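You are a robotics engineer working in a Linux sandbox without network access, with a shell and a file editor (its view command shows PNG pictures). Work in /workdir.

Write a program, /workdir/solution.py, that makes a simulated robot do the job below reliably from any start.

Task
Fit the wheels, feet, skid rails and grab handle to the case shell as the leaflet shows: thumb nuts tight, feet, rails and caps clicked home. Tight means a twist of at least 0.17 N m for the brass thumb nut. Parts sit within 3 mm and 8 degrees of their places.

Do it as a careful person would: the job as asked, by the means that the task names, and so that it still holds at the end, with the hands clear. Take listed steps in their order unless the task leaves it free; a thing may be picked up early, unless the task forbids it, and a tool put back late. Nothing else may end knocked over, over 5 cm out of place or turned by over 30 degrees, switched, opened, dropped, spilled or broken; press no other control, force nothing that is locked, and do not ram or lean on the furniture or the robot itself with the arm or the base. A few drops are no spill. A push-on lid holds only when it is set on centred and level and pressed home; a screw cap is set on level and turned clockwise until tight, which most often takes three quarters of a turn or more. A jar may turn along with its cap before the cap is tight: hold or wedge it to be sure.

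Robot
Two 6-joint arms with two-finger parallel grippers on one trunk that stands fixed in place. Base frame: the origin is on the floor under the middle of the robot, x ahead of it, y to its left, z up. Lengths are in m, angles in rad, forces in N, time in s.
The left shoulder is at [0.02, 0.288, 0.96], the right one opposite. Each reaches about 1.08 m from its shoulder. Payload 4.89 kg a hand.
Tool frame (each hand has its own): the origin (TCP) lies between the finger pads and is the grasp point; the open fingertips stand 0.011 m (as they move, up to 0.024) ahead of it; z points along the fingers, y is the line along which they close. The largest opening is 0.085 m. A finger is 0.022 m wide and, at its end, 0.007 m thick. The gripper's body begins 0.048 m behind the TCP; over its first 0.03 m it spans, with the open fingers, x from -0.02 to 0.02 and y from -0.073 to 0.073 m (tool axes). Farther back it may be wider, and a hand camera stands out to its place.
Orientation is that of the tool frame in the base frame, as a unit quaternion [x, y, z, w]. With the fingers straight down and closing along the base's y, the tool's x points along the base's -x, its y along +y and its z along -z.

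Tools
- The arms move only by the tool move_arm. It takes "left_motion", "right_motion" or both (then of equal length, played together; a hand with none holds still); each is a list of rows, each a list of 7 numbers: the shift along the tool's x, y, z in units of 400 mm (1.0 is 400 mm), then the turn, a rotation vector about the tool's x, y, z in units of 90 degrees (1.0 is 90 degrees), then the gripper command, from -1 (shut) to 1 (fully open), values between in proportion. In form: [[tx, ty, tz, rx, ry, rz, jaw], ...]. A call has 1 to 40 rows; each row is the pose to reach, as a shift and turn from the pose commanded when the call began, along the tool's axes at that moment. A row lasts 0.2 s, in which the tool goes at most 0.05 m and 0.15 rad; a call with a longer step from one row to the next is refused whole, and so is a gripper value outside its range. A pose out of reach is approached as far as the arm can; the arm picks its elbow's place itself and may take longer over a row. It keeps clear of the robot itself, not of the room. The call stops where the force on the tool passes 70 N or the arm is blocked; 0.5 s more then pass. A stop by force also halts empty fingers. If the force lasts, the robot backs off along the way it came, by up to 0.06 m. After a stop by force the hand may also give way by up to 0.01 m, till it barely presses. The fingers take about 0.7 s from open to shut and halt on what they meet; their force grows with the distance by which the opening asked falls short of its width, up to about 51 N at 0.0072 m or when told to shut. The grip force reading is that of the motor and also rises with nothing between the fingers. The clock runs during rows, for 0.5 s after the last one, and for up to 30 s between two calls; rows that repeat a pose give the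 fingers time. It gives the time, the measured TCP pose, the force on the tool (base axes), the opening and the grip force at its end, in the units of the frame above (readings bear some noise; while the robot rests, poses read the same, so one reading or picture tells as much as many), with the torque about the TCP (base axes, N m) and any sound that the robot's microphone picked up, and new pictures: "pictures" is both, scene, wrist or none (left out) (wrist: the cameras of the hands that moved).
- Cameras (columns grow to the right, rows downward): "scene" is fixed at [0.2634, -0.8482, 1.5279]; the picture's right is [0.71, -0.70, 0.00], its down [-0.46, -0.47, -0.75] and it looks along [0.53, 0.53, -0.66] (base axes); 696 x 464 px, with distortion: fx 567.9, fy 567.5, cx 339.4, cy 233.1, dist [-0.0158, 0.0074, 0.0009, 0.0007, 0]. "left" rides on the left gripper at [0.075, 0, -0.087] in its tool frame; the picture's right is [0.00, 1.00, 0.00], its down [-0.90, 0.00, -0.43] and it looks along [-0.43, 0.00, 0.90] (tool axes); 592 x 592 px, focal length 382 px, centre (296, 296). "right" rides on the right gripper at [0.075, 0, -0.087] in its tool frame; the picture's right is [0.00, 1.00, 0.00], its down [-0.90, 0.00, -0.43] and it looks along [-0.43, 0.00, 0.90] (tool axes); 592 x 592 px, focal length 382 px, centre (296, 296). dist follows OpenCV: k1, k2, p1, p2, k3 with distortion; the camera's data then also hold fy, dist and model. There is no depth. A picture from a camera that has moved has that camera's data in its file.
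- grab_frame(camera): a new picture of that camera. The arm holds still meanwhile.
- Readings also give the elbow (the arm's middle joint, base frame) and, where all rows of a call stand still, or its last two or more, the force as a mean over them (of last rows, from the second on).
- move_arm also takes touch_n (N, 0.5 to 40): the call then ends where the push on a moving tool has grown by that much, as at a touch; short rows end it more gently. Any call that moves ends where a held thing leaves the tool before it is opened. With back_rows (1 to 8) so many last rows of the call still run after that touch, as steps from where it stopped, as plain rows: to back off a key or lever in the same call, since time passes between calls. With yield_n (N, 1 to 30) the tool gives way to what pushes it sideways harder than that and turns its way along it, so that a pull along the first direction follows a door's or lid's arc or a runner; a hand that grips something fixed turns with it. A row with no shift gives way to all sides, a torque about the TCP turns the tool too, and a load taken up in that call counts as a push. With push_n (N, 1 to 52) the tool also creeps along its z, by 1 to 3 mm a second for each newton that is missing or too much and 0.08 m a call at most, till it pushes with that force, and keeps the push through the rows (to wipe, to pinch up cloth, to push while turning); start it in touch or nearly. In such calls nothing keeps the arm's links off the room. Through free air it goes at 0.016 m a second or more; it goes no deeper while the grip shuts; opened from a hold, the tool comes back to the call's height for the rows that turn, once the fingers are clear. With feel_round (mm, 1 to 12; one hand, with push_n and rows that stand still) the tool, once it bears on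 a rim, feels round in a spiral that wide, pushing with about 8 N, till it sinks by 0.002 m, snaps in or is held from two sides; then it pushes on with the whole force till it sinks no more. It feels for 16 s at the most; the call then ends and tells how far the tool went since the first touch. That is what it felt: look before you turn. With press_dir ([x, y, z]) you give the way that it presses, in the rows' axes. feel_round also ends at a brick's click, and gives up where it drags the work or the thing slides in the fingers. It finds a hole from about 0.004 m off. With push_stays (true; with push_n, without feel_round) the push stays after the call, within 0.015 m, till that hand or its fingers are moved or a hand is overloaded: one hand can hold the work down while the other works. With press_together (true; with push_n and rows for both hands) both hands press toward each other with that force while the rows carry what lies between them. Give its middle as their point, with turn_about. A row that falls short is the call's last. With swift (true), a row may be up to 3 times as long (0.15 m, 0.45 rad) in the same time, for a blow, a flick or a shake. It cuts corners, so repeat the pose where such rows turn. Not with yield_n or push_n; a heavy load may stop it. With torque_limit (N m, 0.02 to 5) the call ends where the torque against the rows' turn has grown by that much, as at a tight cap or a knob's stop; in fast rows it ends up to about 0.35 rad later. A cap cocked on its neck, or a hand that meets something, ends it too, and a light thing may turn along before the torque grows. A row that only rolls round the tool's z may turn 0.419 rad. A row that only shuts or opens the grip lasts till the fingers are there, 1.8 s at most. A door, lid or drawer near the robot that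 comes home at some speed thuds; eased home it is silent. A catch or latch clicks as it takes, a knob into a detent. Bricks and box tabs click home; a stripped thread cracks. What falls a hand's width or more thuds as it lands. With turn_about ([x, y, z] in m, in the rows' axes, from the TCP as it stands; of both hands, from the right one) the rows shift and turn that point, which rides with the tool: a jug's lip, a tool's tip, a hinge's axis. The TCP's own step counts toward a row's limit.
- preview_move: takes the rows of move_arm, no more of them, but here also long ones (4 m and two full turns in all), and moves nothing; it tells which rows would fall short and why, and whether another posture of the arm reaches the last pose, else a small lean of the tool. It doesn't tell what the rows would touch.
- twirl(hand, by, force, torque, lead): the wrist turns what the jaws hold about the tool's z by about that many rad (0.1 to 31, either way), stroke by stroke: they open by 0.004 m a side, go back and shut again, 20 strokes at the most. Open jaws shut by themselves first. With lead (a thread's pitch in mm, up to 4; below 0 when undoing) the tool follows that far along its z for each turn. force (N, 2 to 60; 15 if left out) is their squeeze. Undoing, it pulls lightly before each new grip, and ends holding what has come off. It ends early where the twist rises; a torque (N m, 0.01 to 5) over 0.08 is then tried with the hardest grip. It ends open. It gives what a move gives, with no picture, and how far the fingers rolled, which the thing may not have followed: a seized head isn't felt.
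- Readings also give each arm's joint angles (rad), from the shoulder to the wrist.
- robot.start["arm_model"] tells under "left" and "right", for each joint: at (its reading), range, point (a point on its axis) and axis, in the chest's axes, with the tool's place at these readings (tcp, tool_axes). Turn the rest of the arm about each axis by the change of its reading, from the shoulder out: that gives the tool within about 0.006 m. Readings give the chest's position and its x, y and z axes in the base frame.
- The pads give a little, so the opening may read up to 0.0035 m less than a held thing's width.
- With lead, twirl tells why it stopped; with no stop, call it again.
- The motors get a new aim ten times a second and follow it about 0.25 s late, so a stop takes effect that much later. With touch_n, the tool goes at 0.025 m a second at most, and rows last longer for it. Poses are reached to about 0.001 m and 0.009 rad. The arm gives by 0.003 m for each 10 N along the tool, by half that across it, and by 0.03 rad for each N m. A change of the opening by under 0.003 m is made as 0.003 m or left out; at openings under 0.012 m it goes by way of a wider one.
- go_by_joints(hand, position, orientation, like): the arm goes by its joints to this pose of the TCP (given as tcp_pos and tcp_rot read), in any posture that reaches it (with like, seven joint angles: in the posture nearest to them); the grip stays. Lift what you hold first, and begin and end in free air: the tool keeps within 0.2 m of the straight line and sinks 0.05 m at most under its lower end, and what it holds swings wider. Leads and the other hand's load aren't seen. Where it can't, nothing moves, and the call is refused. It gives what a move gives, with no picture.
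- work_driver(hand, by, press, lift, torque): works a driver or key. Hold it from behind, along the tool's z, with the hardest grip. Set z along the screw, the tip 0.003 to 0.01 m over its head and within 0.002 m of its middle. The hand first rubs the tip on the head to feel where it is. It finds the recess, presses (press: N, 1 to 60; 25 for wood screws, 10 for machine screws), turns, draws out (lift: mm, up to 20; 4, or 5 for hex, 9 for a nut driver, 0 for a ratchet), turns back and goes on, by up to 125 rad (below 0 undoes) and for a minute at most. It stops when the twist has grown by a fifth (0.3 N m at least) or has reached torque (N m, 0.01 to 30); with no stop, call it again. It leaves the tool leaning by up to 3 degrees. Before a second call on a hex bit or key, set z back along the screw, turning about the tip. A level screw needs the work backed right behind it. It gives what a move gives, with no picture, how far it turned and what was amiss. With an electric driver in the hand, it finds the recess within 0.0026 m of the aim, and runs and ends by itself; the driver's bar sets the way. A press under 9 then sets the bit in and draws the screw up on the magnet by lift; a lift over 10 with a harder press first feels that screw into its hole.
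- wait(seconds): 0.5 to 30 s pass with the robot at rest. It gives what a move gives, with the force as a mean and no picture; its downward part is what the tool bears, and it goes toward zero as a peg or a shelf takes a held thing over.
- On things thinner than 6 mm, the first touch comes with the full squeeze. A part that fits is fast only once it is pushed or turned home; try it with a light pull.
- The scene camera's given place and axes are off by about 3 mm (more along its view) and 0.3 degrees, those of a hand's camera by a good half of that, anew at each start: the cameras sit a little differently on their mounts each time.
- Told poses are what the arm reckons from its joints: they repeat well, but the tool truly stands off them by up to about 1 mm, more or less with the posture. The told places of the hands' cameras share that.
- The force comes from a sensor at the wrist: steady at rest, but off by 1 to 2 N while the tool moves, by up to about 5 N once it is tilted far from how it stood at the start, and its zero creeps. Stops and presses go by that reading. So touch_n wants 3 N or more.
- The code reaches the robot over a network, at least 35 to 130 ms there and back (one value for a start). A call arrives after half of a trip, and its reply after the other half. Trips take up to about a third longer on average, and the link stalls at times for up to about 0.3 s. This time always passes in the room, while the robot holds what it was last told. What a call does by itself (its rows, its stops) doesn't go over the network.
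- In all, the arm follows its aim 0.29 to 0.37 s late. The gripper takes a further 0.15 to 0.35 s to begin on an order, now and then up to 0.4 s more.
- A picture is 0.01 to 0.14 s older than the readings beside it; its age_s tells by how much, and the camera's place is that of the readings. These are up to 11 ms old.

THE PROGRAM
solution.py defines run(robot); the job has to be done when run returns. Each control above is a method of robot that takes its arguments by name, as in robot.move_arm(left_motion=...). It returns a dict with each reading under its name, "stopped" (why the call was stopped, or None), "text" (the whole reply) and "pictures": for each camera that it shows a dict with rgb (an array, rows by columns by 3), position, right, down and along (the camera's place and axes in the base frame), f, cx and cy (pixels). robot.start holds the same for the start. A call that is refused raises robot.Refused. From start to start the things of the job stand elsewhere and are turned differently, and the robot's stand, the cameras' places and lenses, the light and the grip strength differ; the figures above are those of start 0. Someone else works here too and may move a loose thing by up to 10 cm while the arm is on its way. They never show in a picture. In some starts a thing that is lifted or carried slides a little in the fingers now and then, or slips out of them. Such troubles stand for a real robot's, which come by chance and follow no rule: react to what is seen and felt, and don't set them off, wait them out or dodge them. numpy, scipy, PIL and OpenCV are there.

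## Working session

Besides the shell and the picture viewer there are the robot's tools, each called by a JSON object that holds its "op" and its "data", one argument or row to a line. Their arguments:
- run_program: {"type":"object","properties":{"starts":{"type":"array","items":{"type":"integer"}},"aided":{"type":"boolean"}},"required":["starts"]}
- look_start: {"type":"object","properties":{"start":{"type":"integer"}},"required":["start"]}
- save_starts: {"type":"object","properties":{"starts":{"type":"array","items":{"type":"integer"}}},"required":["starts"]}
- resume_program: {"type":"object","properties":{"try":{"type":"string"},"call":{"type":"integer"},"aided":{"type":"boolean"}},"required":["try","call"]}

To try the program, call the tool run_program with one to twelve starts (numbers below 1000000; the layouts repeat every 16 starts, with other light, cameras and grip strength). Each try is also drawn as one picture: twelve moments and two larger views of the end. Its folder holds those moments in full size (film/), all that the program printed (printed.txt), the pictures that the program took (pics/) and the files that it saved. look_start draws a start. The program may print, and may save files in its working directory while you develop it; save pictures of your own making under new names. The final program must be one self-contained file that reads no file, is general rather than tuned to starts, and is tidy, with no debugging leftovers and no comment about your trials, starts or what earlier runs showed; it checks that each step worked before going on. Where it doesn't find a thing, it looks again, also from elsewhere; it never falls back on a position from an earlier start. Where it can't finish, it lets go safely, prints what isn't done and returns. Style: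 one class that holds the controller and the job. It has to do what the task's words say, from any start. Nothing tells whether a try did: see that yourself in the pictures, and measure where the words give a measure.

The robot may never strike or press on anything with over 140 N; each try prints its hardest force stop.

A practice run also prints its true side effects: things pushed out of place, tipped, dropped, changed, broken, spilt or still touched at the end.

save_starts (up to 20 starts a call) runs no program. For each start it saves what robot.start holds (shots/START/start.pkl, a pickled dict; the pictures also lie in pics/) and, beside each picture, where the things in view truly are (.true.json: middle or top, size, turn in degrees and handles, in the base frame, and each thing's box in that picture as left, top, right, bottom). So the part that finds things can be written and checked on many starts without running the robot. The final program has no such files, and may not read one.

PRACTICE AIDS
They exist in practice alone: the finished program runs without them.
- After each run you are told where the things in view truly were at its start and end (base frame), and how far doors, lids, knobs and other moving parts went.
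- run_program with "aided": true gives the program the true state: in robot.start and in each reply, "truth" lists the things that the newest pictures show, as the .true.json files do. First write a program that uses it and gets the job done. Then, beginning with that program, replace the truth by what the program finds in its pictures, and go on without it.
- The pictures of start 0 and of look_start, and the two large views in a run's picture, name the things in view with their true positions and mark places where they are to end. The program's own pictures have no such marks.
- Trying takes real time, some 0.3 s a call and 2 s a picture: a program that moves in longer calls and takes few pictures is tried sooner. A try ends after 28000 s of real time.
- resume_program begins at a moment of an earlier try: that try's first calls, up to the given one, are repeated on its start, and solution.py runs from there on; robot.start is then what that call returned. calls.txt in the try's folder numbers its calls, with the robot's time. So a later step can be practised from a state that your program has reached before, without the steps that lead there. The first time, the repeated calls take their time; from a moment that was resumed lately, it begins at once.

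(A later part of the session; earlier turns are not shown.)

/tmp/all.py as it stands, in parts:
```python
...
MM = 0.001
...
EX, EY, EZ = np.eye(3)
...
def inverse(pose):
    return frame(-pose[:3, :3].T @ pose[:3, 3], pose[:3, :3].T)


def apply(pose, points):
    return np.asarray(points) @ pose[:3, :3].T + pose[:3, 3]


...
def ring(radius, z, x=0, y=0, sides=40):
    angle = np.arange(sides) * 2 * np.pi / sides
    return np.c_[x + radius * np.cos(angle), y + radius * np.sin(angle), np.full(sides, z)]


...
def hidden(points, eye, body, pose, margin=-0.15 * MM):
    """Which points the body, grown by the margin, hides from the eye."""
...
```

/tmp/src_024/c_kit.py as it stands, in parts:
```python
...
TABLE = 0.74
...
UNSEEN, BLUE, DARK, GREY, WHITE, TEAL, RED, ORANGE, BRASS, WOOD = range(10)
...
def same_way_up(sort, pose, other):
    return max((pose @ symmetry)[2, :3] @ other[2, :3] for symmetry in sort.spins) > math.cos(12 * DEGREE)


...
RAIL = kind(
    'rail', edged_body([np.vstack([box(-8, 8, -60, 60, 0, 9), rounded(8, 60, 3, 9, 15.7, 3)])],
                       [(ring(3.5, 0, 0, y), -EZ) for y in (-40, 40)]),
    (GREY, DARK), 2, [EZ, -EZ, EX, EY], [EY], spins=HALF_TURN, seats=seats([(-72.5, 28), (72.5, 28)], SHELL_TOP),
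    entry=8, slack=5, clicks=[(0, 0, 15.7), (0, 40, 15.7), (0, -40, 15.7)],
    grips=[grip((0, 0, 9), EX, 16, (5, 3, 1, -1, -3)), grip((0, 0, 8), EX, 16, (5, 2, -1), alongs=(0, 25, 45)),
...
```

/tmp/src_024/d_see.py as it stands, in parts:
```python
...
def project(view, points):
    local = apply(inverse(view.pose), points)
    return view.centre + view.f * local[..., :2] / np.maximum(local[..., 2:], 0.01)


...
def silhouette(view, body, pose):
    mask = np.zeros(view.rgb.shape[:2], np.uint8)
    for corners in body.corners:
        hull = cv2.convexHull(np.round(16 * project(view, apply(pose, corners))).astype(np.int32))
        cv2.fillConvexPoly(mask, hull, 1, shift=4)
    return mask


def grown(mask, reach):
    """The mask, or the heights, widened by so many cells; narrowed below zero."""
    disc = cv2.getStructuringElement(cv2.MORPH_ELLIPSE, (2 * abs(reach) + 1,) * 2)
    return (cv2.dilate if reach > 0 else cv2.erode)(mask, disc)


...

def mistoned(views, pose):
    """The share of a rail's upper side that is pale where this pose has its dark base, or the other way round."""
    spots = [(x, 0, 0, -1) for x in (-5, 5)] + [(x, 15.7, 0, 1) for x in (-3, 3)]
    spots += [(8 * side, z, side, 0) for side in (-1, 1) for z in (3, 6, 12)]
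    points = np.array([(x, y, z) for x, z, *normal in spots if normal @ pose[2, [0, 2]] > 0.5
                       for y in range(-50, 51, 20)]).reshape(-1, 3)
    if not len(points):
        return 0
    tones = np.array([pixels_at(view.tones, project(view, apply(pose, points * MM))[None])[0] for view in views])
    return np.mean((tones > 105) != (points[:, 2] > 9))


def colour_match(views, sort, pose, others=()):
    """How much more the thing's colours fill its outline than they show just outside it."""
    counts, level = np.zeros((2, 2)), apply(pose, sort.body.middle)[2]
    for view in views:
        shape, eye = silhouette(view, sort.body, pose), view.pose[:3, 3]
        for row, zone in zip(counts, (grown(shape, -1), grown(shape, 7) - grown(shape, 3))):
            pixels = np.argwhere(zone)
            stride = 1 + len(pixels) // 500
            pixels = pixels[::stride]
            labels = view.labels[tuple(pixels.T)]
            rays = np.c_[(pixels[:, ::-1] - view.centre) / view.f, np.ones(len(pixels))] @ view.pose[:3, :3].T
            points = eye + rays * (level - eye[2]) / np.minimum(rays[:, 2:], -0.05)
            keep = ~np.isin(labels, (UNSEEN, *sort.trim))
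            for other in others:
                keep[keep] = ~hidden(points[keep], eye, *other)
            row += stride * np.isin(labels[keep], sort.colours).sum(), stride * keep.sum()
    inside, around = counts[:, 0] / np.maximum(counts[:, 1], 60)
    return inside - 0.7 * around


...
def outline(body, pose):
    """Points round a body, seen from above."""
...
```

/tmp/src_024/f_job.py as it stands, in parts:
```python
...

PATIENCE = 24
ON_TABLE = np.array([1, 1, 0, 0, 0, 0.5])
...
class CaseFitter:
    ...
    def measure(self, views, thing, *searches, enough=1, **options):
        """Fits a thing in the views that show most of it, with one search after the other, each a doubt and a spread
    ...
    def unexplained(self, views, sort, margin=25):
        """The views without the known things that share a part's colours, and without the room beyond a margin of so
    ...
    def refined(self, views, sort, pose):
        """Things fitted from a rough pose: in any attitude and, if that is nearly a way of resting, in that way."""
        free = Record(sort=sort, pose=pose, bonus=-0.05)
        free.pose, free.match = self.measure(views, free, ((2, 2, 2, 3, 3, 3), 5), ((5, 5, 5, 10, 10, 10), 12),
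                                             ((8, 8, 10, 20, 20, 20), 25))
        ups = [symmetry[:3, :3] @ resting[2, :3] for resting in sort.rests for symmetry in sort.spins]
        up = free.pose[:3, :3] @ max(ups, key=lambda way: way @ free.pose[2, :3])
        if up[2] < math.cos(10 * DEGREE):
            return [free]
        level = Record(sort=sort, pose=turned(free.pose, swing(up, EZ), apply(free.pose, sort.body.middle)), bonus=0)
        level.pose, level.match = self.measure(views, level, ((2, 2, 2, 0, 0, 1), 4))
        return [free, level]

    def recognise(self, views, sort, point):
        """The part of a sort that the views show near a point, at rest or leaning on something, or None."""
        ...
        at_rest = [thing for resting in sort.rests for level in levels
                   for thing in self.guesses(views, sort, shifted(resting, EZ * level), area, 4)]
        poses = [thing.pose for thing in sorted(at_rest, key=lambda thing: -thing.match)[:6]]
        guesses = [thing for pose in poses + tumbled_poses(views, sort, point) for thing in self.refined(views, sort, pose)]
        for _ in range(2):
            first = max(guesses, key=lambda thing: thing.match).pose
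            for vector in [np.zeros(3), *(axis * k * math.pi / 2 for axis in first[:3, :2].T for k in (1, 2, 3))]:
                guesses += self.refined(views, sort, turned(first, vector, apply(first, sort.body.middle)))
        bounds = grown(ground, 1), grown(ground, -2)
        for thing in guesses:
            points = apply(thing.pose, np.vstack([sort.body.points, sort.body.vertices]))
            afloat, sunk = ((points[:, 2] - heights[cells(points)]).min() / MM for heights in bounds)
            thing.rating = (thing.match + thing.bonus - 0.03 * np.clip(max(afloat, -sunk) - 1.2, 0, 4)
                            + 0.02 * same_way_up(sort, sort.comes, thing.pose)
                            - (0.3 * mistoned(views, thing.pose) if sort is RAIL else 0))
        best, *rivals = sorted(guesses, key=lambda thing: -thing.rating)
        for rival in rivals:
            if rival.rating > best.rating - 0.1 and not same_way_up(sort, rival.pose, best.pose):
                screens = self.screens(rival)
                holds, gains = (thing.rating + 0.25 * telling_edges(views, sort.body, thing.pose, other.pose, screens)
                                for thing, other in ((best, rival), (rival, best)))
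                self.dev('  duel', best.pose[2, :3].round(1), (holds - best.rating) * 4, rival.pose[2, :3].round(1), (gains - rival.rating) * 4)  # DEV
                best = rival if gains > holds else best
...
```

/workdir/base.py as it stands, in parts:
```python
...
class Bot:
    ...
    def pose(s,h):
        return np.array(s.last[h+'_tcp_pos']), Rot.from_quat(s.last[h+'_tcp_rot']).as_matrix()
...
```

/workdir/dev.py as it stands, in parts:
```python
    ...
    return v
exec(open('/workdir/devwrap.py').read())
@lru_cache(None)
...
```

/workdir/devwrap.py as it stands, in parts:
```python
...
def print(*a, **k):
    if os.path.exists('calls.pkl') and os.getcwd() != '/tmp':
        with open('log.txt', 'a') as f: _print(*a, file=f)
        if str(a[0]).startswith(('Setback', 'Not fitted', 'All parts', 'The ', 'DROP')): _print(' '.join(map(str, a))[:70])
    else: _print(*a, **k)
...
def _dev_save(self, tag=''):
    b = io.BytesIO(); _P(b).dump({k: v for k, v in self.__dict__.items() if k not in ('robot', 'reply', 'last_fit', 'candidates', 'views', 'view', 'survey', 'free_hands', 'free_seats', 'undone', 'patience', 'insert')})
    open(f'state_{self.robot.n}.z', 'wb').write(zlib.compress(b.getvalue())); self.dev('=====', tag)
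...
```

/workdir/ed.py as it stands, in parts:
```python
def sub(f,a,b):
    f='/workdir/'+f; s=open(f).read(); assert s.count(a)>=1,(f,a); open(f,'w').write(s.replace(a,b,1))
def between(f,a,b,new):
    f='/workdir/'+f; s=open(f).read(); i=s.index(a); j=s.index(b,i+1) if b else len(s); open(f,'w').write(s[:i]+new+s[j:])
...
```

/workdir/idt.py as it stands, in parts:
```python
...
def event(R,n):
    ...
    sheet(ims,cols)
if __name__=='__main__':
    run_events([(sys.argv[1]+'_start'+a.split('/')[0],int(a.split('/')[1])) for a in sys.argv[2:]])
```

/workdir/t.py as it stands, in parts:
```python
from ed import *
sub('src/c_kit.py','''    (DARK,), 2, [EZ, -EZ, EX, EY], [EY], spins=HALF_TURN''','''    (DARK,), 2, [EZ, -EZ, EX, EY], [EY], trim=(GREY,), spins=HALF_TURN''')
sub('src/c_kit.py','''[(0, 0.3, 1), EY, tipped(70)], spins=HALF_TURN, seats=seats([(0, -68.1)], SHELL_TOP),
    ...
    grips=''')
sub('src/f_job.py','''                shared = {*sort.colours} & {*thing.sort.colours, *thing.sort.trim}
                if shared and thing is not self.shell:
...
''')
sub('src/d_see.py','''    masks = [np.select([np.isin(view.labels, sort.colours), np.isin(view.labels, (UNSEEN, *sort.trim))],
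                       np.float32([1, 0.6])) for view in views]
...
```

View /workdir/v/a.png

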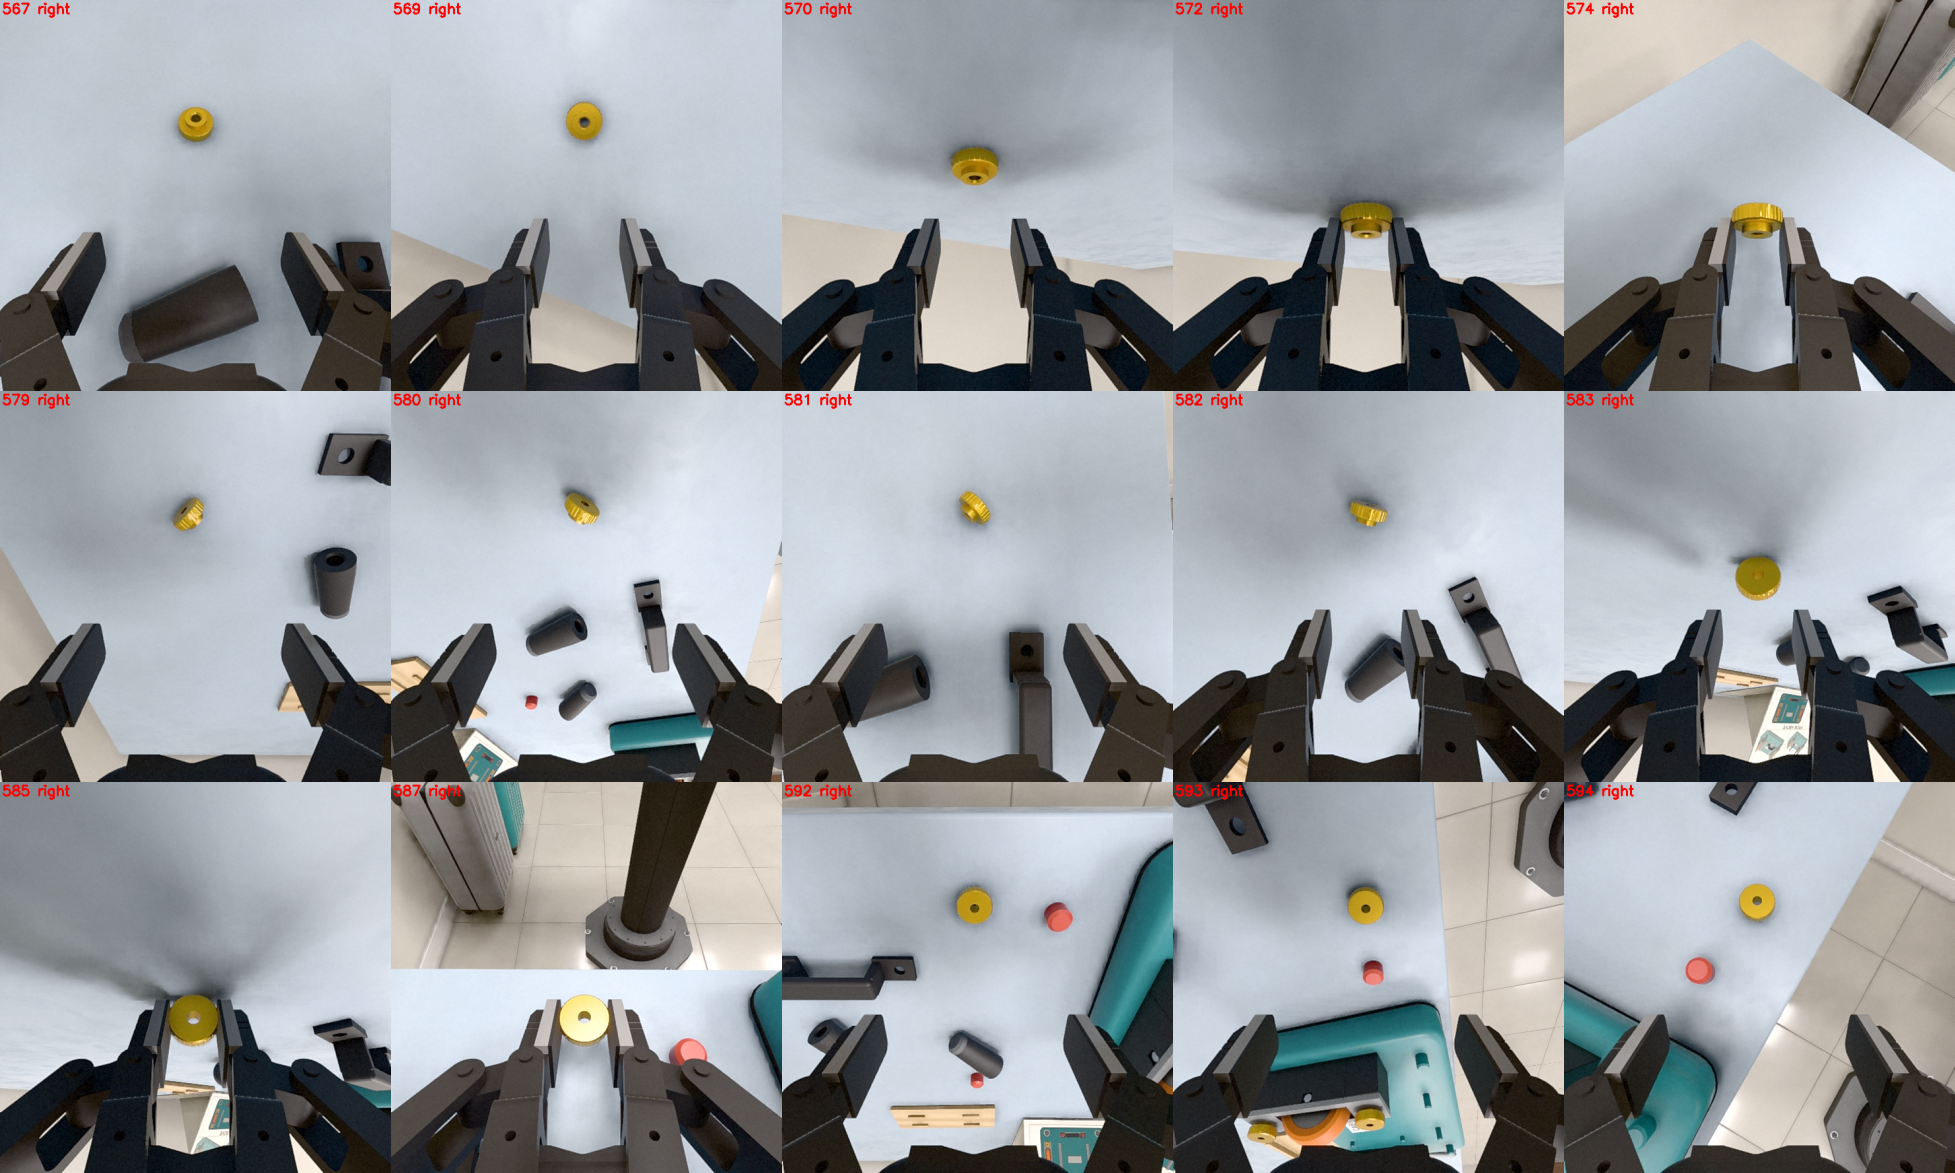

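```bash
cd /workdir && for f in runs/024_start*/log.txt; do grep -H "] identify " $f | sed 's/runs\/024_start//; s/\/log.txt:/ /' | cut -c1-150 | awk '{k=$1 $5 $6 $7 $8; c[k]++; if(c[k]<=2) print}'; done; echo; for f in runs/023_start*/log.txt; do grep -H "] identify " $f | grep -v "\[0.\]$" | sed 's/runs\/023_start//; s/\/log.txt:/ /' | cut -c1-100 | awk '{k=$1 $5 $6 $7 $8; c[k]++; if(c[k]<=1) print}'; done; nproc
```

```text
48 [57 205s] identify thumb nut [ 0.78 -0.62  0.75] => 0.92/0.94 [-0. -0.  1.] | 0.78/0.70[ 0. -0. -1.] 0.78/0.70[-0.  0. -1.]
48 [71 255s] identify cap [ 0.71 -0.7   0.75] => 0.93/0.95 [-0. -0.  1.] | 0.87/0.84[-0. -0. -1.] 0.87/0.84[-0. -0. -1.]
48 [409 1290s] identify foot [ 0.74 -0.52  0.75] => 0.86/0.88 [ 0.26  0.96 -0.06] | 0.27/0.27[-0. -0. -1.] 0.26/0.21[ 0. -0. -1.]
49 [298 846s] identify thumb nut [0.71 0.14 0.75] => 0.84/0.86 [-0. -0.  1.] | 0.72/0.66[ 0. -0. -1.] 0.71/0.66[ 0. -0. -1.]
49 [371 1082s] identify foot [ 0.79 -0.36  0.75] => 0.81/0.83 [ 1.   -0.   -0.06] | 0.63/0.46[-1.   0.1  0.2] 0.63/0.46[-1.   0.1  0.2]
49 [385 1131s] identify foot [ 0.82 -0.53  0.75] => 0.80/0.82 [ 1.    0.   -0.06] | 0.64/0.47[ 0.9 -0.2  0.2] 0.64/0.47[ 0.9 -0.2  0.2]
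49 [422 1243s] identify foot [0.73 0.16 0.75] => 0.76/0.78 [ 1.    0.   -0.06] | 0.62/0.45[-0.2  1.   0.2] 0.62/0.45[-0.2  1.   0.2]
49 [498 1472s] identify rail [1.04 0.25 0.75] => 0.85/0.82 [-0.14  0.08  0.99] | 0.70/0.63[ 0.4 -0.1  0.9] 0.86/0.61[-1.   0.1 -0.1]
49 [510 1523s] identify rail [0.78 0.21 0.75] => 0.74/0.76 [ 0. -0.  1.] | 0.72/0.56[-1. -0.  0.] 0.72/0.55[-1. -0. -0.]
49 [599 1673s] identify rail [0.78 0.22 0.75] => 0.75/0.72 [-0.  0.  1.] | 0.75/0.58[-1.  0. -0.] 0.75/0.58[-1.  0. -0.]
49 [703 1883s] identify rail [0.78 0.22 0.75] => 0.80/0.77 [-0.  0.  1.] | 0.78/0.60[-1.  0. -0.] 0.78/0.60[ 1. -0. -0.]
49 [2192 5012s] identify rail [ 0.76 -0.09  0.79] => 0.81/0.78 [-0. -0.  1.] | 0.79/0.59[1. 0. 0.] 0.79/0.59[1. 0. 0.]
49 [2281 5160s] identify rail [ 0.78 -0.54  0.75] => 0.74/0.76 [-0.  0.  1.] | 0.79/0.59[-1.  0.  0.] 0.79/0.59[-1.  0.  0.]
49 [2384 5370s] identify rail [ 0.78 -0.54  0.75] => 0.73/0.75 [-0.  0.  1.] | 0.67/0.62[-0.3  0.   0.9] 0.62/0.56[0.4 0.  0.9]
50 [138 467s] identify thumb nut [ 0.92 -0.46  0.75] => 0.84/0.84 [-0.  0. -1.] | 0.83/0.76[ 0. -0.  1.] 0.83/0.76[ 0. -0.  1.]
50 [314 976s] identify thumb nut [ 0.82 -0.48  0.75] => 0.83/0.83 [-0.  0. -1.] | 0.82/0.75[-0.  0.  1.] 0.82/0.75[ 0. -0.  1.]
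50 [328 1035s] identify thumb nut [ 0.82 -0.48  0.75] => 0.83/0.83 [-0. -0. -1.] | 0.81/0.75[-0. -0.  1.] 0.81/0.75[0. 0. 1.]
50 [366 1205s] identify rail [0.72 0.33 0.75] => 0.84/0.86 [ 0. -0.  1.] | 0.71/0.56[ 0.7 -0.   0.7] 0.77/0.55[ 1. -0.  0.]
50 [581 2123s] identify thumb nut [ 0.76 -0.5   0.75] => 0.85/0.85 [-0.87  0.5  -0.  ] | 0.55/0.57[0. 0. 1.] 0.60/0.55[-0.6  0.1  0.8]
50 [594 2172s] identify thumb nut [ 0.66 -0.22  0.75] => 0.88/0.90 [0. 0. 1.] | 0.78/0.70[-0.  0. -1.] 0.78/0.70[-0.  0. -1.]
51 [345 1018s] identify foot [ 0.81 -0.59  0.75] => 0.87/0.89 [ 1.    0.   -0.06] | 0.59/0.42[ 1.  -0.2  0.2] 0.59/0.42[ 1.  -0.2  0.2]
52 [40 152s] identify thumb nut [ 0.82 -0.61  0.75] => 0.88/0.90 [-0. -0.  1.] | 0.76/0.70[-0. -0. -1.] 0.76/0.70[ 0.  0. -1.]
52 [143 483s] identify thumb nut [ 0.77 -0.31  0.75] => 0.79/0.77 [ 0.  0. -1.] | 0.82/0.73[0. 0. 1.] 0.82/0.73[0. 0. 1.]
52 [218 725s] identify thumb nut [ 0.72 -0.27  0.76] => 0.79/0.79 [-1. -0.  0.] | 0.54/0.56[-0. -0.  1.] 0.54/0.54[-0. -0. -1.]
52 [285 944s] identify thumb nut [ 0.7  -0.45  0.75] => 0.85/0.87 [-0.  0.  1.] | 0.74/0.67[-0. -0. -1.] 0.73/0.66[ 0. -0. -1.]
52 [352 1165s] identify cap [ 0.82 -0.61  0.75] => 0.89/0.91 [ 0. -0.  1.] | 0.83/0.79[ 0. -0. -1.] 0.83/0.79[-0.  0. -1.]
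53 [35 158s] identify housing [0.71 0.21 0.76] => 0.82/0.84 [0. 0. 1.] | 0.80/0.80[-0.  0. -1.] 0.79/0.79[ 0. -0. -1.]
53 [80 311s] identify thumb nut [ 0.71 -0.51  0.75] => 0.89/0.91 [ 0. -0.  1.] | 0.79/0.72[-0. -0. -1.] 0.79/0.72[ 0.  0. -1.]
53 [94 358s] identify cap [ 0.78 -0.59  0.75] => 0.90/0.92 [0. 0. 1.] | 0.86/0.82[ 0. -0. -1.] 0.86/0.81[-0. -0. -1.]
53 [287 898s] identify thumb nut [0.7  0.19 0.75] => 0.83/0.85 [ 0. -0.  1.] | 0.71/0.65[ 0.  0. -1.] 0.71/0.65[-0. -0. -1.]
53 [311 999s] identify thumb nut [0.76 0.2  0.75] => 0.74/0.71 [ 0.  0. -1.] | 0.77/0.67[-0. -0.  1.] 0.77/0.67[-0. -0.  1.]
53 [329 1076s] identify thumb nut [0.68 0.18 0.75] => 0.82/0.84 [-0. -0.  1.] | 0.71/0.64[ 0.1  0.  -1. ] 0.71/0.64[-0.1 -0.  -1. ]
54 [17 90s] identify foot [ 1.01 -0.31  0.75] => 0.83/0.85 [ 1.   -0.   -0.06] | 0.60/0.44[ 1.  -0.1  0.1] 0.60/0.43[-1.   0.1  0.2]
54 [60 226s] identify thumb nut [ 0.7  -0.59  0.75] => 0.85/0.87 [-0. -0.  1.] | 0.74/0.65[-0. -0. -1.] 0.74/0.65[-0. -0. -1.]
54 [308 928s] identify thumb nut [0.7  0.16 0.75] => 0.89/0.91 [-0. -0.  1.] | 0.76/0.68[-0. -0. -1.] 0.76/0.68[ 0.  0. -1.]
54 [332 1029s] identify thumb nut [0.73 0.12 0.75] => 0.80/0.80 [ 0.  0. -1.] | 0.81/0.74[-0. -0.  1.] 0.81/0.74[-0. -0.  1.]
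54 [351 1110s] identify thumb nut [0.71 0.16 0.75] => 0.90/0.92 [-0.  0.  1.] | 0.76/0.68[-0. -0. -1.] 0.75/0.68[-0.  0. -1.]
54 [419 1324s] identify foot [0.68 0.16 0.75] => 0.82/0.84 [ 1.    0.   -0.06] | 0.60/0.43[0.1 1.  0.2] 0.60/0.43[0.1 1.  0.2]
54 [460 1436s] identify foot [ 0.79 -0.43  0.75] => 0.82/0.84 [ 1.   -0.   -0.06] | 0.62/0.45[-0.2  0.9  0.3] 0.62/0.45[-0.2  0.9  0.3]
54 [571 1736s] identify cap [ 0.82 -0.58  0.75] => 0.85/0.85 [-0.71  0.71  0.  ] | 0.69/0.64[-0.4 -0.2 -0.9] 0.69/0.64[-0.4 -0.2 -0.9]
54 [628 1860s] identify cap [ 0.82 -0.58  0.75] => 0.86/0.88 [-0. -0.  1.] | 0.82/0.80[-0.  0. -1.] 0.82/0.80[ 0. -0. -1.]
54 [651 1954s] identify cap [ 0.76 -0.49  0.75] => 0.86/0.86 [ 0. -0. -1.] | 0.83/0.80[ 0. -0.  1.] 0.83/0.80[ 0. -0.  1.]
54 [664 2005s] identify cap [ 0.76 -0.5   0.75] => 0.90/0.90 [ 0. -0. -1.] | 0.86/0.83[-0. -0.  1.] 0.86/0.83[0. 0. 1.]
54 [677 2056s] identify cap [ 0.78 -0.48  0.75] => 0.84/0.84 [ 0.71 -0.71  0.  ] | 0.64/0.64[ 0. -0. -1.] 0.66/0.63[-0.1 -0.2  1. ]
54 [694 2113s] identify cap [ 0.78 -0.48  0.75] => 0.89/0.91 [ 0. -0.  1.] | 0.86/0.84[-0.  0. -1.] 0.86/0.84[-0. -0. -1.]
55 [296 890s] identify thumb nut [0.66 0.21 0.75] => 0.84/0.86 [ 0. -0.  1.] | 0.72/0.64[-0. -0. -1.] 0.72/0.64[ 0.  0. -1.]
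55 [362 1084s] identify foot [ 0.82 -0.29  0.75] => 0.87/0.89 [-0.71 -0.71 -0.06] | 0.25/0.08[ 0.1 -0.5  0.8] 0.25/0.08[ 0.1 -0.5  0.8]
55 [399 1188s] identify foot [ 0.74 -0.27  0.75] => 0.77/0.79 [ 0.86 -0.5  -0.06] | 0.45/0.34[ 0.   0.7 -0.7] 0.37/0.32[-0.7 -0.7  0.2]
55 [419 1287s] identify handle [ 0.75 -0.35  0.75] => 0.76/0.78 [ 0. -0.  1.] | 0.40/0.40[ 0. -0. -1.] 0.40/0.40[ 0. -0. -1.]
55 [432 1341s] identify foot [ 0.66 -0.24  0.75] => 0.76/0.78 [-0.5  -0.86 -0.06] | 0.34/0.17[-0.4  0.1 -0.9] 0.33/0.16[-0.4  0.  -0.9]

33 [49 199s] identify housing [0.77 0.21 0.76] [0.] 0.84/0.86[-0. -0.  1.] 0.81/0.81[ 0. -0. -1.] 0.
36 [16 84s] identify thumb nut [ 0.69 -0.26  0.79] [0.] 0.76/0.78[ 0. -0.  1.] 0.69/0.64[-0.  0. -1.
36 [45 197s] identify housing [ 0.63 -0.1   0.76] [0.] 0.76/0.76[1. 0. 0.] 0.73/0.73[ 1. -0. -0.] 0.
36 [78 310s] identify thumb nut [ 0.82 -0.61  0.75] [0.] 0.74/0.76[-0.  0.  1.] 0.68/0.59[-0. -0. -1
36 [93 362s] identify housing [ 0.68 -0.45  0.76] [0.] 0.82/0.82[ 1. -0.  0.] 0.78/0.78[ 1.  0. -0.]
36 [136 527s] identify housing [ 0.74 -0.47  0.75] [0.] 0.69/0.69[-0.3  0.  -1. ] 0.30/0.30[ 1. -0. 
36 [140 548s] identify handle [ 0.78 -0.49  0.75] [0.   0.02] 0.67/0.69[-0.  0.  1.] 0.36/0.36[ 0.  
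36 [154 597s] identify thumb nut [ 0.7  -0.62  0.75] [0.] 0.67/0.69[0. 0. 1.] 0.58/0.50[ 0. -0. -1.]
36 [168 642s] identify handle [ 0.82 -0.56  0.76] [0.] 0.65/0.67[-0.  0.  1.] 0.35/0.33[-0.   1.  -0
36 [181 685s] identify cap [ 0.82 -0.38  0.75] [0.] 0.80/0.82[ 0. -0.  1.] 0.76/0.71[ 0. -0. -1.] 0.
36 [193 722s] identify foot [ 0.84 -0.48  0.75] [0.] 0.74/0.76[ 1.   0.  -0.1] 0.59/0.47[1.  0.1 0.2
36 [207 764s] identify cap [ 0.84 -0.4   0.75] [0.] 0.81/0.83[ 0. -0.  1.] 0.78/0.71[-0. -0. -1.] 0.
36 [250 921s] identify housing [ 0.72 -0.45  0.76] [0.] 0.84/0.84[-0.  0. -1.] 0.81/0.83[0. 0. 1.] 0
36 [322 1148s] identify keeper [0.74 0.19 0.74] [0.] 0.86/0.88[0. 0. 1.] 0.32/0.22[0. 0. 1.]
36 [729 2442s] identify foot [ 1.03 -0.56  0.75] [0.] 0.76/0.78[ 1.  -0.  -0.1] 0.60/0.50[1.  0.1 0.
36 [746 2501s] identify foot [0.65 0.19 0.75] [0.] 0.85/0.87[ 1.  -0.  -0.1] 0.64/0.66[ 1. -0.  0.] 
36 [767 2577s] identify foot [0.7  0.51 0.75] [0.] 0.86/0.87[ 1.  -0.  -0.1] 0.58/0.60[ 1.  -0.  -0.
36 [798 2694s] identify foot [0.68 0.37 0.75] [0.] 0.85/0.86[ 1.  -0.  -0.1] 0.62/0.60[1.  0.2 0. ] 
36 [851 2902s] identify foot [0.82 0.5  0.75] [0.] 0.82/0.84[ 1.  -0.  -0.1] 0.62/0.50[ 1.  -0.1  0.
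36 [968 3293s] identify handle [ 0.71 -0.08  0.79] [0.04] 0.74/0.74[-0.   1.  -0.1] 0.24/0.24[-0. -0
36 [1025 3538s] identify handle [ 0.82 -0.59  0.76] [0.] 0.63/0.65[-0. -0.  1.] 0.35/0.35[-0.   1.  
37 [35 156s] identify housing [0.81 0.17 0.76] [0.] 0.39/0.27[1. 0. 0.] 0.38/0.26[ 1. -0. -0.] 0.36/
37 [39 175s] identify housing [0.88 0.16 0.75] [0.   0.02] 0.38/0.26[ 1.   0.  -0.1] 0.35/0.23[ 1. -
37 [45 200s] identify housing [ 1.07 -0.13  0.79] [0.   0.06]
37 [71 314s] identify housing [0.67 0.44 0.75] [0.] 0.80/0.82[ 0. -0.  1.] 0.79/0.79[-0. -0. -1.] 0.
37 [75 334s] identify housing [0.88 0.19 0.75] [0.   0.02]
37 [80 353s] identify housing [0.98 0.17 0.75] [0.   0.02]
37 [180 738s] identify housing [ 1.06 -0.12  0.79] [0.   0.06]
37 [184 755s] identify thumb nut [ 0.71 -0.07  0.75] [0.   0.04] 0.78/0.78[-0. -0. -1.] 0.85/0.77[-0
37 [212 833s] identify cap [ 0.78 -0.59  0.75] [0.] 0.91/0.93[-0. -0.  1.] 0.86/0.80[-0. -0. -1.] 0.
37 [258 988s] identify housing [0.8  0.17 0.76] [0.] 0.44/0.34[0.2 0.  1. ] 0.44/0.32[ 1.   0.  -0.1
37 [263 1014s] identify housing [ 0.78 -0.2   0.81] [0.   0.04]
37 [269 1040s] identify housing [0.98 0.18 0.75] [0.   0.02]
37 [274 1063s] identify wheel [ 0.76 -0.2   0.83] [0.04] 0.81/0.83[ 1.  0. -0.] 0.67/0.69[ 1. -0. -0
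37 [332 1257s] identify housing [ 1.06 -0.11  0.79] [0.   0.06]
37 [335 1270s] identify housing [ 0.83 -0.5   0.75] [0.] 0.23/0.23[1. 0. 0.] 0.25/0.13[ 1.  -0.  -0.
37 [356 1361s] identify housing [0.79 0.08 0.83] [0.   0.04 0.08] 0.82/0.70[ 1. -0.  0.] 0.78/0.66[ 
37 [383 1491s] identify housing [0.91 0.15 0.75] [0.] 0.25/0.13[1. 0. 0.] 0.24/0.12[ 1. -0.  0.]
37 [432 1701s] identify housing [0.99 0.28 0.75] [0.   0.02]
37 [438 1726s] identify housing [ 1.07 -0.14  0.79] [0.   0.06]
37 [488 1940s] identify housing [0.99 0.27 0.75] [0.   0.02]
37 [492 1957s] identify keeper [0.98 0.57 0.79] [0.] 0.31/0.19[0.2 0.1 1. ]
37 [545 2190s] identify housing [0.87 0.28 0.76] [0.   0.02]
37 [589 2378s] identify housing [0.81 0.08 0.83] [0.   0.08] 0.75/0.63[ 1.  -0.1 -0.1] 0.37/0.25[ 1.
37 [637 2603s] identify housing [0.94 0.14 0.75] [0.] 0.19/0.07[ 1. -0.  0.] 0.19/0.07[ 1.  0. -0.]
37 [667 2734s] identify housing [ 0.82 -0.5   0.75] [0.] 0.22/0.21[1. 0. 0.] 0.21/0.11[-0. -0.  1.] 
37 [716 2938s] identify housing [0.92 0.14 0.75] [0.] 0.22/0.10[1. 0. 0.] 0.21/0.09[ 1. -0. -0.]
39 [16 85s] identify thumb nut [ 0.68 -0.49  0.75] [0.] 0.85/0.87[ 0. -0.  1.] 0.74/0.68[-0. -0. -1.
39 [42 196s] identify housing [ 0.66 -0.06  0.79] [0.   0.04] 0.80/0.82[-0.  0.  1.] 0.79/0.79[ 0.  
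39 [46 218s] identify handle [ 0.71 -0.33  0.75] [0.] 0.73/0.75[-0. -0.  1.] 0.42/0.42[-0.  0. -1.] 
39 [89 375s] identify housing [0.83 0.26 0.76] [0.] 0.81/0.81[ 1. -0. -0.] 0.79/0.79[1. 0. 0.] 0.57/
39 [94 399s] identify thumb nut [ 0.7  -0.33  0.75] [0.   0.03] 0.78/0.68[-0. -0.  1.] 0.63/0.51[-1.
39 [124 515s] identify housing [0.82 0.3  0.81] [0.] 0.75/0.75[-0.  1. -0.] 0.75/0.75[0. 1. 0.] 0.30
39 [137 561s] identify housing [0.76 0.45 0.81] [0.] 0.77/0.72[-0.  1. -0.] 0.76/0.70[0. 1. 0.] 0.29
39 [163 667s] identify housing [0.73 0.29 0.76] [0.] 0.78/0.78[ 1. -0. -0.] 0.75/0.75[1. 0. 0.] 0.58
41 [36 155s] identify housing [0.72 0.38 0.75] [0.] 0.78/0.78[1. 0. 0.] 0.75/0.75[ 1. -0.  0.] 0.57/
41 [64 245s] identify foot [ 0.84 -0.56  0.75] [0.] 0.75/0.77[ 1.  -0.  -0.1] 0.59/0.49[1.  0.3 0.1]
41 [79 298s] identify rail [0.76 0.51 0.75] [0.] 0.83/0.85[-0. -0.  1.] 0.84/0.82[ 1.  -0.   0.1] 0.
41 [93 346s] identify thumb nut [ 0.76 -0.26  0.75] [0.] 0.84/0.86[0. 0. 1.] 0.75/0.69[-0. -0. -1.] 
41 [126 452s] identify housing [0.73 0.37 0.81] [0.] 0.44/0.44[0. 1. 0.] 0.44/0.44[-0.  1. -0.] 0.28
41 [144 530s] identify housing [0.73 0.36 0.79] [0.] 0.49/0.49[0. 1. 0.] 0.48/0.48[-0.  1. -0.] 0.26
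41 [162 607s] identify housing [0.73 0.37 0.79] [0.] 0.49/0.49[-0.  1.  0.] 0.48/0.48[ 0.  1. -0.] 0
41 [184 704s] identify housing [0.75 0.49 0.79] [0.   0.01]
41 [188 721s] identify housing [0.71 0.17 0.83] [0.   0.04 0.08] 0.79/0.69[-0. -0.  1.] 0.76/0.64[ 0
41 [219 843s] identify housing [0.7  0.17 0.83] [0.   0.04 0.08] 0.76/0.66[0. 0. 1.] 0.74/0.62[ 0. -
41 [228 885s] identify wheel [ 0.99 -0.46  0.75] [0.] 0.73/0.72[ 0.  -0.1  1. ] 0.46/0.41[ 0.2 -0.  
41 [262 1001s] identify housing [0.77 0.41 0.76] [0.] 0.71/0.71[ 0. -0. -1.] 0.69/0.71[-0. -0.  1.] 
41 [268 1029s] identify wheel [ 0.71 -0.11  0.83] [0.04] 0.75/0.77[ 1. -0. -0.] 0.74/0.76[ 1.  -0.1 
41 [295 1113s] identify wheel [ 0.66 -0.19  0.77] [0.] 0.77/0.79[ 1.  0. -0.] 0.46/0.48[ 1.  -0.1 -0
42 [34 155s] identify housing [0.83 0.11 0.79] [0.   0.04] 0.85/0.86[ 0. -0.  1.] 0.82/0.82[-0. -0. 
42 [74 299s] identify housing [0.78 0.25 0.75] [0.] 0.84/0.86[-0. -0.  1.] 0.82/0.82[ 0. -0. -1.] 0.
45 [17 90s] identify foot [ 1.08 -0.13  0.75] [0.] 0.77/0.79[ 1.  -0.  -0.1] 0.54/0.54[ 1.  -0.  -0.
45 [42 196s] identify housing [0.91 0.15 0.76] [0.   0.03] 0.31/0.19[ 1. -0. -0.] 0.31/0.19[1. 0. 0.
45 [59 273s] identify housing [0.89 0.15 0.79] [0.   0.04] 0.36/0.36[ 1.  -0.1  0.1] 0.31/0.31[ 1. -
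45 [93 424s] identify housing [0.92 0.15 0.76] [0.   0.02] 0.31/0.19[1.  0.1 0. ] 0.30/0.18[1. 0. 0.
45 [144 652s] identify housing [0.9  0.15 0.79] [0.   0.04] 0.29/0.29[ 1. -0. -0.] 0.28/0.28[1. 0. 0
45 [199 899s] identify housing [0.79 0.16 0.75] [0.   0.04] 0.85/0.73[ 1. -0. -0.] 0.81/0.69[ 1. -0.
45 [220 995s] identify housing [0.79 0.17 0.76] [0.   0.04] 0.72/0.60[ 0. -0. -1.] 0.68/0.58[-0. -0.
47 [37 170s] identify housing [ 0.72 -0.01  0.81] [0.04] 0.70/0.70[1.  0.  0.3] 0.64/0.63[ 1.  -0.  
47 [50 224s] identify housing [0.71 0.16 0.76] [0.] 0.76/0.78[-0.  0.  1.] 0.75/0.72[ 1. -0.  0.] 0.
47 [92 359s] identify cap [ 0.84 -0.35  0.75] [0.] 0.86/0.88[ 0. -0.  1.] 0.81/0.79[-0. -0. -1.] 0.7
47 [114 447s] identify housing [0.72 0.16 0.81] [0.04] 0.81/0.69[1. 0. 0.] 0.77/0.65[ 1. -0. -0.] 0.
47 [119 471s] identify thumb nut [ 0.63 -0.29  0.76] [0.] 0.80/0.82[-0. -0.  1.] 0.68/0.61[-0.  0. -
47 [133 518s] identify rail [0.66 0.29 0.75] [0.] 0.80/0.79[-0.1 -0.   1. ] 0.75/0.71[ 1. -0. -0.] 0
47 [216 814s] identify thumb nut [ 0.64 -0.31  0.75] [0.] 0.82/0.84[ 0. -0.  1.] 0.68/0.66[-0.  0. -
47 [256 980s] identify wheel [ 0.94 -0.18  0.75] [0.] 0.84/0.83[0.3 0.2 0.9] 0.63/0.60[0.3 0.2 0.9] 
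47 [260 1002s] identify thumb nut [ 0.95 -0.2   0.75] [0.   0.04] 0.37/0.25[-0.1  0.2  1. ]
47 [292 1094s] identify wheel [ 0.65 -0.16  0.77] [0.] 0.77/0.79[ 1. -0. -0.] 0.64/0.66[ 1.  -0.1  0
2
```

```bash
cd /workdir && python - <<'E'
from ed import *
between('src/d_see.py','def mistoned(','def colour_match(','''def stray_edges(views, body, pose, others):
    """How much edge the pictures show where the body has plain faces in this pose, by the length of its outline."""
    stray, length = 0, 1
    for view in views:
        shape, eye = silhouette(view, body, pose), view.pose[:3, 3]
        edges = cv2.Canny(cv2.GaussianBlur(view.rgb, (0, 0), 0.8), 25, 45)
        pixels = np.argwhere(grown(shape, -2) & (edges > 0) & (view.labels != UNSEEN))[:, ::-1]
        sight = apply(inverse(pose), eye) - body.points
        own = apply(pose, body.points[np.maximum((sight * body.face_a).sum(1), (sight * body.face_b).sum(1)) > 0])
        own = own[~hidden(own, eye, body, pose)]
        stray += (KDTree(project(view, own)).query(pixels.reshape(-1, 2))[0] > 2.5).sum()
        length += (shape - grown(shape, -1)).sum()
    return stray / length


''')
sub('src/c_kit.py',"""[(ring(3.5, 0, 0, y), -EZ) for y in (-40, 40)]),""","""[(ring(3.5, 0, 0, y), -EZ) for y in (-40, 40)]
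                       + [(np.array([(8 * side, -57, 9), (8 * side, 57, 9)]), side * EX) for side in (-1, 1)]),""")
sub('src/f_job.py',"""- (0.3 * mistoned(views, thing.pose) if sort is RAIL else 0))""","""- STRAY * (thing.match > top - 0.2 and stray_edges(views, sort.body, thing.pose, ())))""")
sub('src/f_job.py',"""        bounds = grown(ground, 1), grown(ground, -2)
""","""        bounds, top = (grown(ground, 1), grown(ground, -2)), max(thing.match for thing in guesses)
        self.last_guesses = guesses  # DEV
""")
sub('src/f_job.py',"PATIENCE = 24","STRAY = 0\nPATIENCE = 24")
sub('src/f_job.py',"""        level.pose, level.match = self.measure(views, level, ((2, 2, 2, 0, 0, 1), 4))
""","""        above = apply(level.pose, sort.body.vertices)[:, 2].min() - TABLE
        on_table = -6 * MM < above < 2.5 * MM
        level.pose[2, 3] -= above * on_table
        level.pose, level.match = self.measure(views, level, ((2, 2, 0 if on_table else 2, 0, 0, 1), 4))
""")
sub('devwrap.py',"'last_fit', ","'last_fit', 'last_guesses', ")
E
cat > t5.py <<'E'
from idt import *
from multiprocessing import Pool
EV=[('024',49,498,'x'),('024',49,510,'x'),('024',49,599,'x'),('024',49,2192,'x'),('024',49,2281,'x'),('024',49,2384,'x'),('024',50,366,'z'),('023',41,79,'z'),('023',47,133,'z'),('023',47,146,'z'),
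('024',50,138,'-'),('024',52,143,'-'),('024',53,311,'-'),('024',54,332,'-'),('023',37,184,'-'),('024',52,40,'z'),('024',53,329,'z'),('023',36,154,'z'),('024',52,218,'x'),
('024',54,651,'-'),('024',54,664,'-'),('024',54,628,'z'),('024',54,694,'z'),('024',53,94,'z'),('023',36,181,'z'),('024',54,571,'x'),
('024',53,35,'z'),('023',33,49,'z'),('023',36,250,'?'),('023',37,71,'z'),('023',39,42,'z'),('023',41,262,'?'),('023',42,34,'z'),('023',47,50,'z'),('023',36,93,'x'),('023',39,89,'x')]
def one(e):
    R,n=f'{e[0]}_start{e[1]}',e[2]
    J,V,sort,point=event(R,n); J.dev=J.dev_fit=lambda *a:None
    U=J.unexplained(V,sort); J.recognise(U,sort,point); best=J.last_fit[2]
    keep=[]
    for t in sorted(J.last_guesses,key=lambda t:-t.rating):
        if not any(same_way_up(sort,t.pose,o.pose) for o in keep): keep.append(t)
    keep=keep[:4]
    for v in U: v.gripper=None
    pickle.dump((sort.name,[{k:x for k,x in vars(v).items() if k in('rgb','labels','pose','f','centre')} for v in U],[(t.pose,t.match,t.rating) for t in keep]),open(f'/tmp/ev_{e[0]}_{e[1]}_{n}.pk','wb'))
    return f'{e[1]} {n} {sort.name[:7]} true {e[3]} got {best[2,:3].round(1)} | '+'  '.join(f'{t.pose[2,:3].round(1)} m{t.match:.2f} r{t.rating:.2f} s{stray_edges(U,sort.body,t.pose,()):.2f}' for t in keep[:3])
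if __name__=='__main__':
    with Pool(2) as p:
        for l in p.imap(one,EV): print(re.sub(r' +',' ',l).replace('-0. ','0 ').replace('0. ','0 '),flush=True)
E
time python t5.py
```

```text
49 498 rail true x got [-0.6 0.1 0.8] | [-0.6 0.1 0.8] m0.79 r0.74 s0.53 [ 0.1 0.1 -1. ] m0.73 r0.68 s0.50 [0.7 0.1 0.7] m0.70 r0.65 s0.58
49 510 rail true x got [ 1. 0 0.] | [ 1. 0 0.] m0.74 r0.74 s0.32 [0 0 1.] m0.63 r0.65 s1.40 [0 0 -1.] m0.65 r0.65 s1.59
49 599 rail true x got [ 1. 0 -0.] | [ 1. 0 -0.] m0.72 r0.72 s0.32 [-0.1 0 1. ] m0.72 r0.69 s0.66 [0 0 -1.] m0.61 r0.61 s1.09
49 2192 rail true x got [1. 0 0.] | [1. 0 0.] m0.78 r0.78 s0.24 [0 0 1.] m0.69 r0.71 s0.68 [-0.4 0 0.9] m0.73 r0.68 s0.21
49 2281 rail true x got [-1. 0 0.] | [-1. 0 0.] m0.82 r0.82 s0.25 [ 0 0 1.] m0.66 r0.68 s0.70 [ 0 0 -1.] m0.65 r0.65 s0.74
49 2384 rail true x got [ 1. 0 0.] | [ 1. 0 0.] m0.77 r0.77 s0.21 [0 0 -1.] m0.64 r0.64 s0.76 [ 0.4 0 0.9] m0.71 r0.60 s0.55
50 366 rail true z got [0 0 1.] | [0 0 1.] m0.76 r0.78 s0.00 [0.5 0 0.9] m0.71 r0.66 s0.26 [0 0 -1.] m0.64 r0.64 s0.55
41 79 rail true z got [-0.1 0 1. ] | [-0.1 0 1. ] m0.81 r0.78 s0.02 [ 0.4 0 0.9] m0.80 r0.75 s0.28 [ 0 0 -1.] m0.67 r0.67 s0.63
47 133 rail true z got [0 0 1.] | [0 0 1.] m0.73 r0.75 s0.06 [ 0.1 0 -1. ] m0.68 r0.62 s0.68 [-1. 0 0.] m0.60 r0.60 s0.57
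47 146 rail true z got [0 0 1.] | [0 0 1.] m0.72 r0.74 s0.11 [ 0 0 -1.] m0.63 r0.63 s0.69 [-1. 0 0.] m0.61 r0.61 s0.52
50 138 thumb n true - got [0 0 -1.] | [0 0 -1.] m0.84 r0.79 s0.48 [0 0 1.] m0.83 r0.71 s1.00 [-0.2 0 -1. ] m0.70 r0.61 s0.78
52 143 thumb n true - got [ 0 0 -1.] | [ 0 0 -1.] m0.73 r0.73 s0.47 [0 0 1.] m0.83 r0.68 s1.12 [ 1. 0 -0.] m0.52 r0.52 s0.49
53 311 thumb n true - got [0 0 -1.] | [0 0 -1.] m0.72 r0.72 s0.77 [0 0 1.] m0.69 r0.71 s1.31 [-0.2 -0.1 -1. ] m0.69 r0.62 s0.91
54 332 thumb n true - got [0 0 -1.] | [0 0 -1.] m0.79 r0.79 s0.58 [ 0 -0.1 1. ] m0.82 r0.67 s1.15 [0.3 0.4 0.9] m0.71 r0.54 s0.88
37 184 thumb n true - got [0 0 -1.] | [0 0 -1.] m0.79 r0.79 s0.62 [0 0 1.] m0.87 r0.75 s1.35 [0.1 0.5 0.9] m0.76 r0.59 s1.02
52 40 thumb n true z got [0 0 1.] | [0 0 1.] m0.88 r0.90 s0.02 [0 0 -1.] m0.76 r0.70 s0.12 [-0.5 -0.2 0.8] m0.71 r0.63 s0.28
53 329 thumb n true z got [ 0 0 1.] | [ 0 0 1.] m0.79 r0.81 s0.01 [ 0.1 0 -1. ] m0.71 r0.64 s0.27 [0.1 0.6 0.8] m0.67 r0.58 s0.32
36 154 thumb n true z got [0 0 1.] | [0 0 1.] m0.78 r0.80 s0.18 [ 0 0 -1.] m0.71 r0.63 s0.24 [0 0.5 0.9] m0.68 r0.63 s0.42
52 218 thumb n true x got [0 0 1.] | [0 0 1.] m0.75 r0.77 s0.11 [0 0 -1.] m0.69 r0.64 s0.30 [ 1. 0 0.] m0.52 r0.52 s0.58
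54 651 cap true - got [0 0 -1.] | [0 0 -1.] m0.85 r0.85 s0.45 [ 0 0 1.] m0.83 r0.80 s0.61 [0 -1. -0.] m0.72 r0.72 s0.04
54 664 cap true - got [0 0 -1.] | [0 0 -1.] m0.87 r0.87 s0.44 [0 0 1.] m0.87 r0.83 s0.58 [ 1. 0 -0.] m0.72 r0.72 s0.00
54 628 cap true z got [0 0 1.] | [0 0 1.] m0.86 r0.83 s0.00 [ 0 0 -1.] m0.82 r0.74 s0.34 [0 1. -0.] m0.69 r0.69 s0.02
54 694 cap true z got [ 0 0 1.] | [ 0 0 1.] m0.89 r0.86 s0.00 [0 0 -1.] m0.86 r0.79 s0.39 [ 1. 0 0.] m0.70 r0.70 s0.01
53 94 cap true z got [0 0 1.] | [0 0 1.] m0.90 r0.92 s0.00 [0 0 -1.] m0.86 r0.76 s0.49 [ 1. 0 -0.] m0.69 r0.69 s0.04
36 181 cap true z got [ 0 0 1.] | [ 0 0 1.] m0.78 r0.80 s0.00 [0 0 -1.] m0.77 r0.70 s0.48 [ 1. 0 -0.] m0.67 r0.67 s0.04
54 571 cap true x got [-0.7 0.7 0 ] | [-0.7 0.7 0 ] m0.85 r0.85 s0.00 [-0.5 0 -0.9] m0.68 r0.63 s0.37 [-0.1 0.5 0.9] m0.67 r0.62 s0.29
53 35 housing true z got [0 0 1.] | [0 0 1.] m0.82 r0.78 s0.12 [0 0 -1.] m0.80 r0.74 s0.20 [-1. 0 -0.] m0.75 r0.65 s1.17
33 49 housing true z got [0 0 1.] | [0 0 1.] m0.81 r0.83 s0.10 [ 0 0 -1.] m0.78 r0.78 s0.20 [ 1. 0 -0.] m0.74 r0.68 s1.08
36 250 housing true ? got [ 0 0 -1.] | [ 0 0 -1.] m0.86 r0.86 s0.04 [0 0 1.] m0.83 r0.85 s0.09 [ 1. 0 -0.] m0.66 r0.66 s1.16
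37 71 housing true z got [ 0 0 1.] | [ 0 0 1.] m0.80 r0.82 s0.17 [ 0 0 -1.] m0.78 r0.78 s0.25 [ 1. 0 -0.] m0.68 r0.68 s1.56
39 42 housing true z got [0 0 1.] | [0 0 1.] m0.86 r0.88 s0.17 [ 0 0 -1.] m0.86 r0.86 s0.25 [-1. 0 0.] m0.67 r0.67 s1.20
41 262 housing true ? got [0 0 -1.] | [0 0 1.] m0.68 r0.70 s0.20 [0 0 -1.] m0.70 r0.70 s0.14 [ 1. 0 0.] m0.67 r0.67 s1.39
42 34 housing true z got [0 0 1.] | [0 0 1.] m0.86 r0.88 s0.09 [0 0 -1.] m0.84 r0.84 s0.20 [1. 0 0.] m0.64 r0.62 s1.13
47 50 housing true z got [0 0 1.] | [0 0 1.] m0.70 r0.72 s0.22 [0 0 -1.] m0.68 r0.68 s0.30 [ 1. 0 -0.] m0.75 r0.67 s1.21
36 93 housing true x got [ 1. 0 0.] | [ 1. 0 0.] m0.83 r0.83 s0.18 [0 0 1.] m0.57 r0.59 s0.31 [0 0 -1.] m0.57 r0.57 s0.33
39 89 housing true x got [ 1. 0 -0.] | [ 1. 0 -0.] m0.80 r0.80 s0.57 [ 0 0 1.] m0.58 r0.60 s0.74 [0 0 -1.] m0.59 r0.59 s0.75
real	3m41.711s
user	7m15.370s
sys	0m1.633s
```

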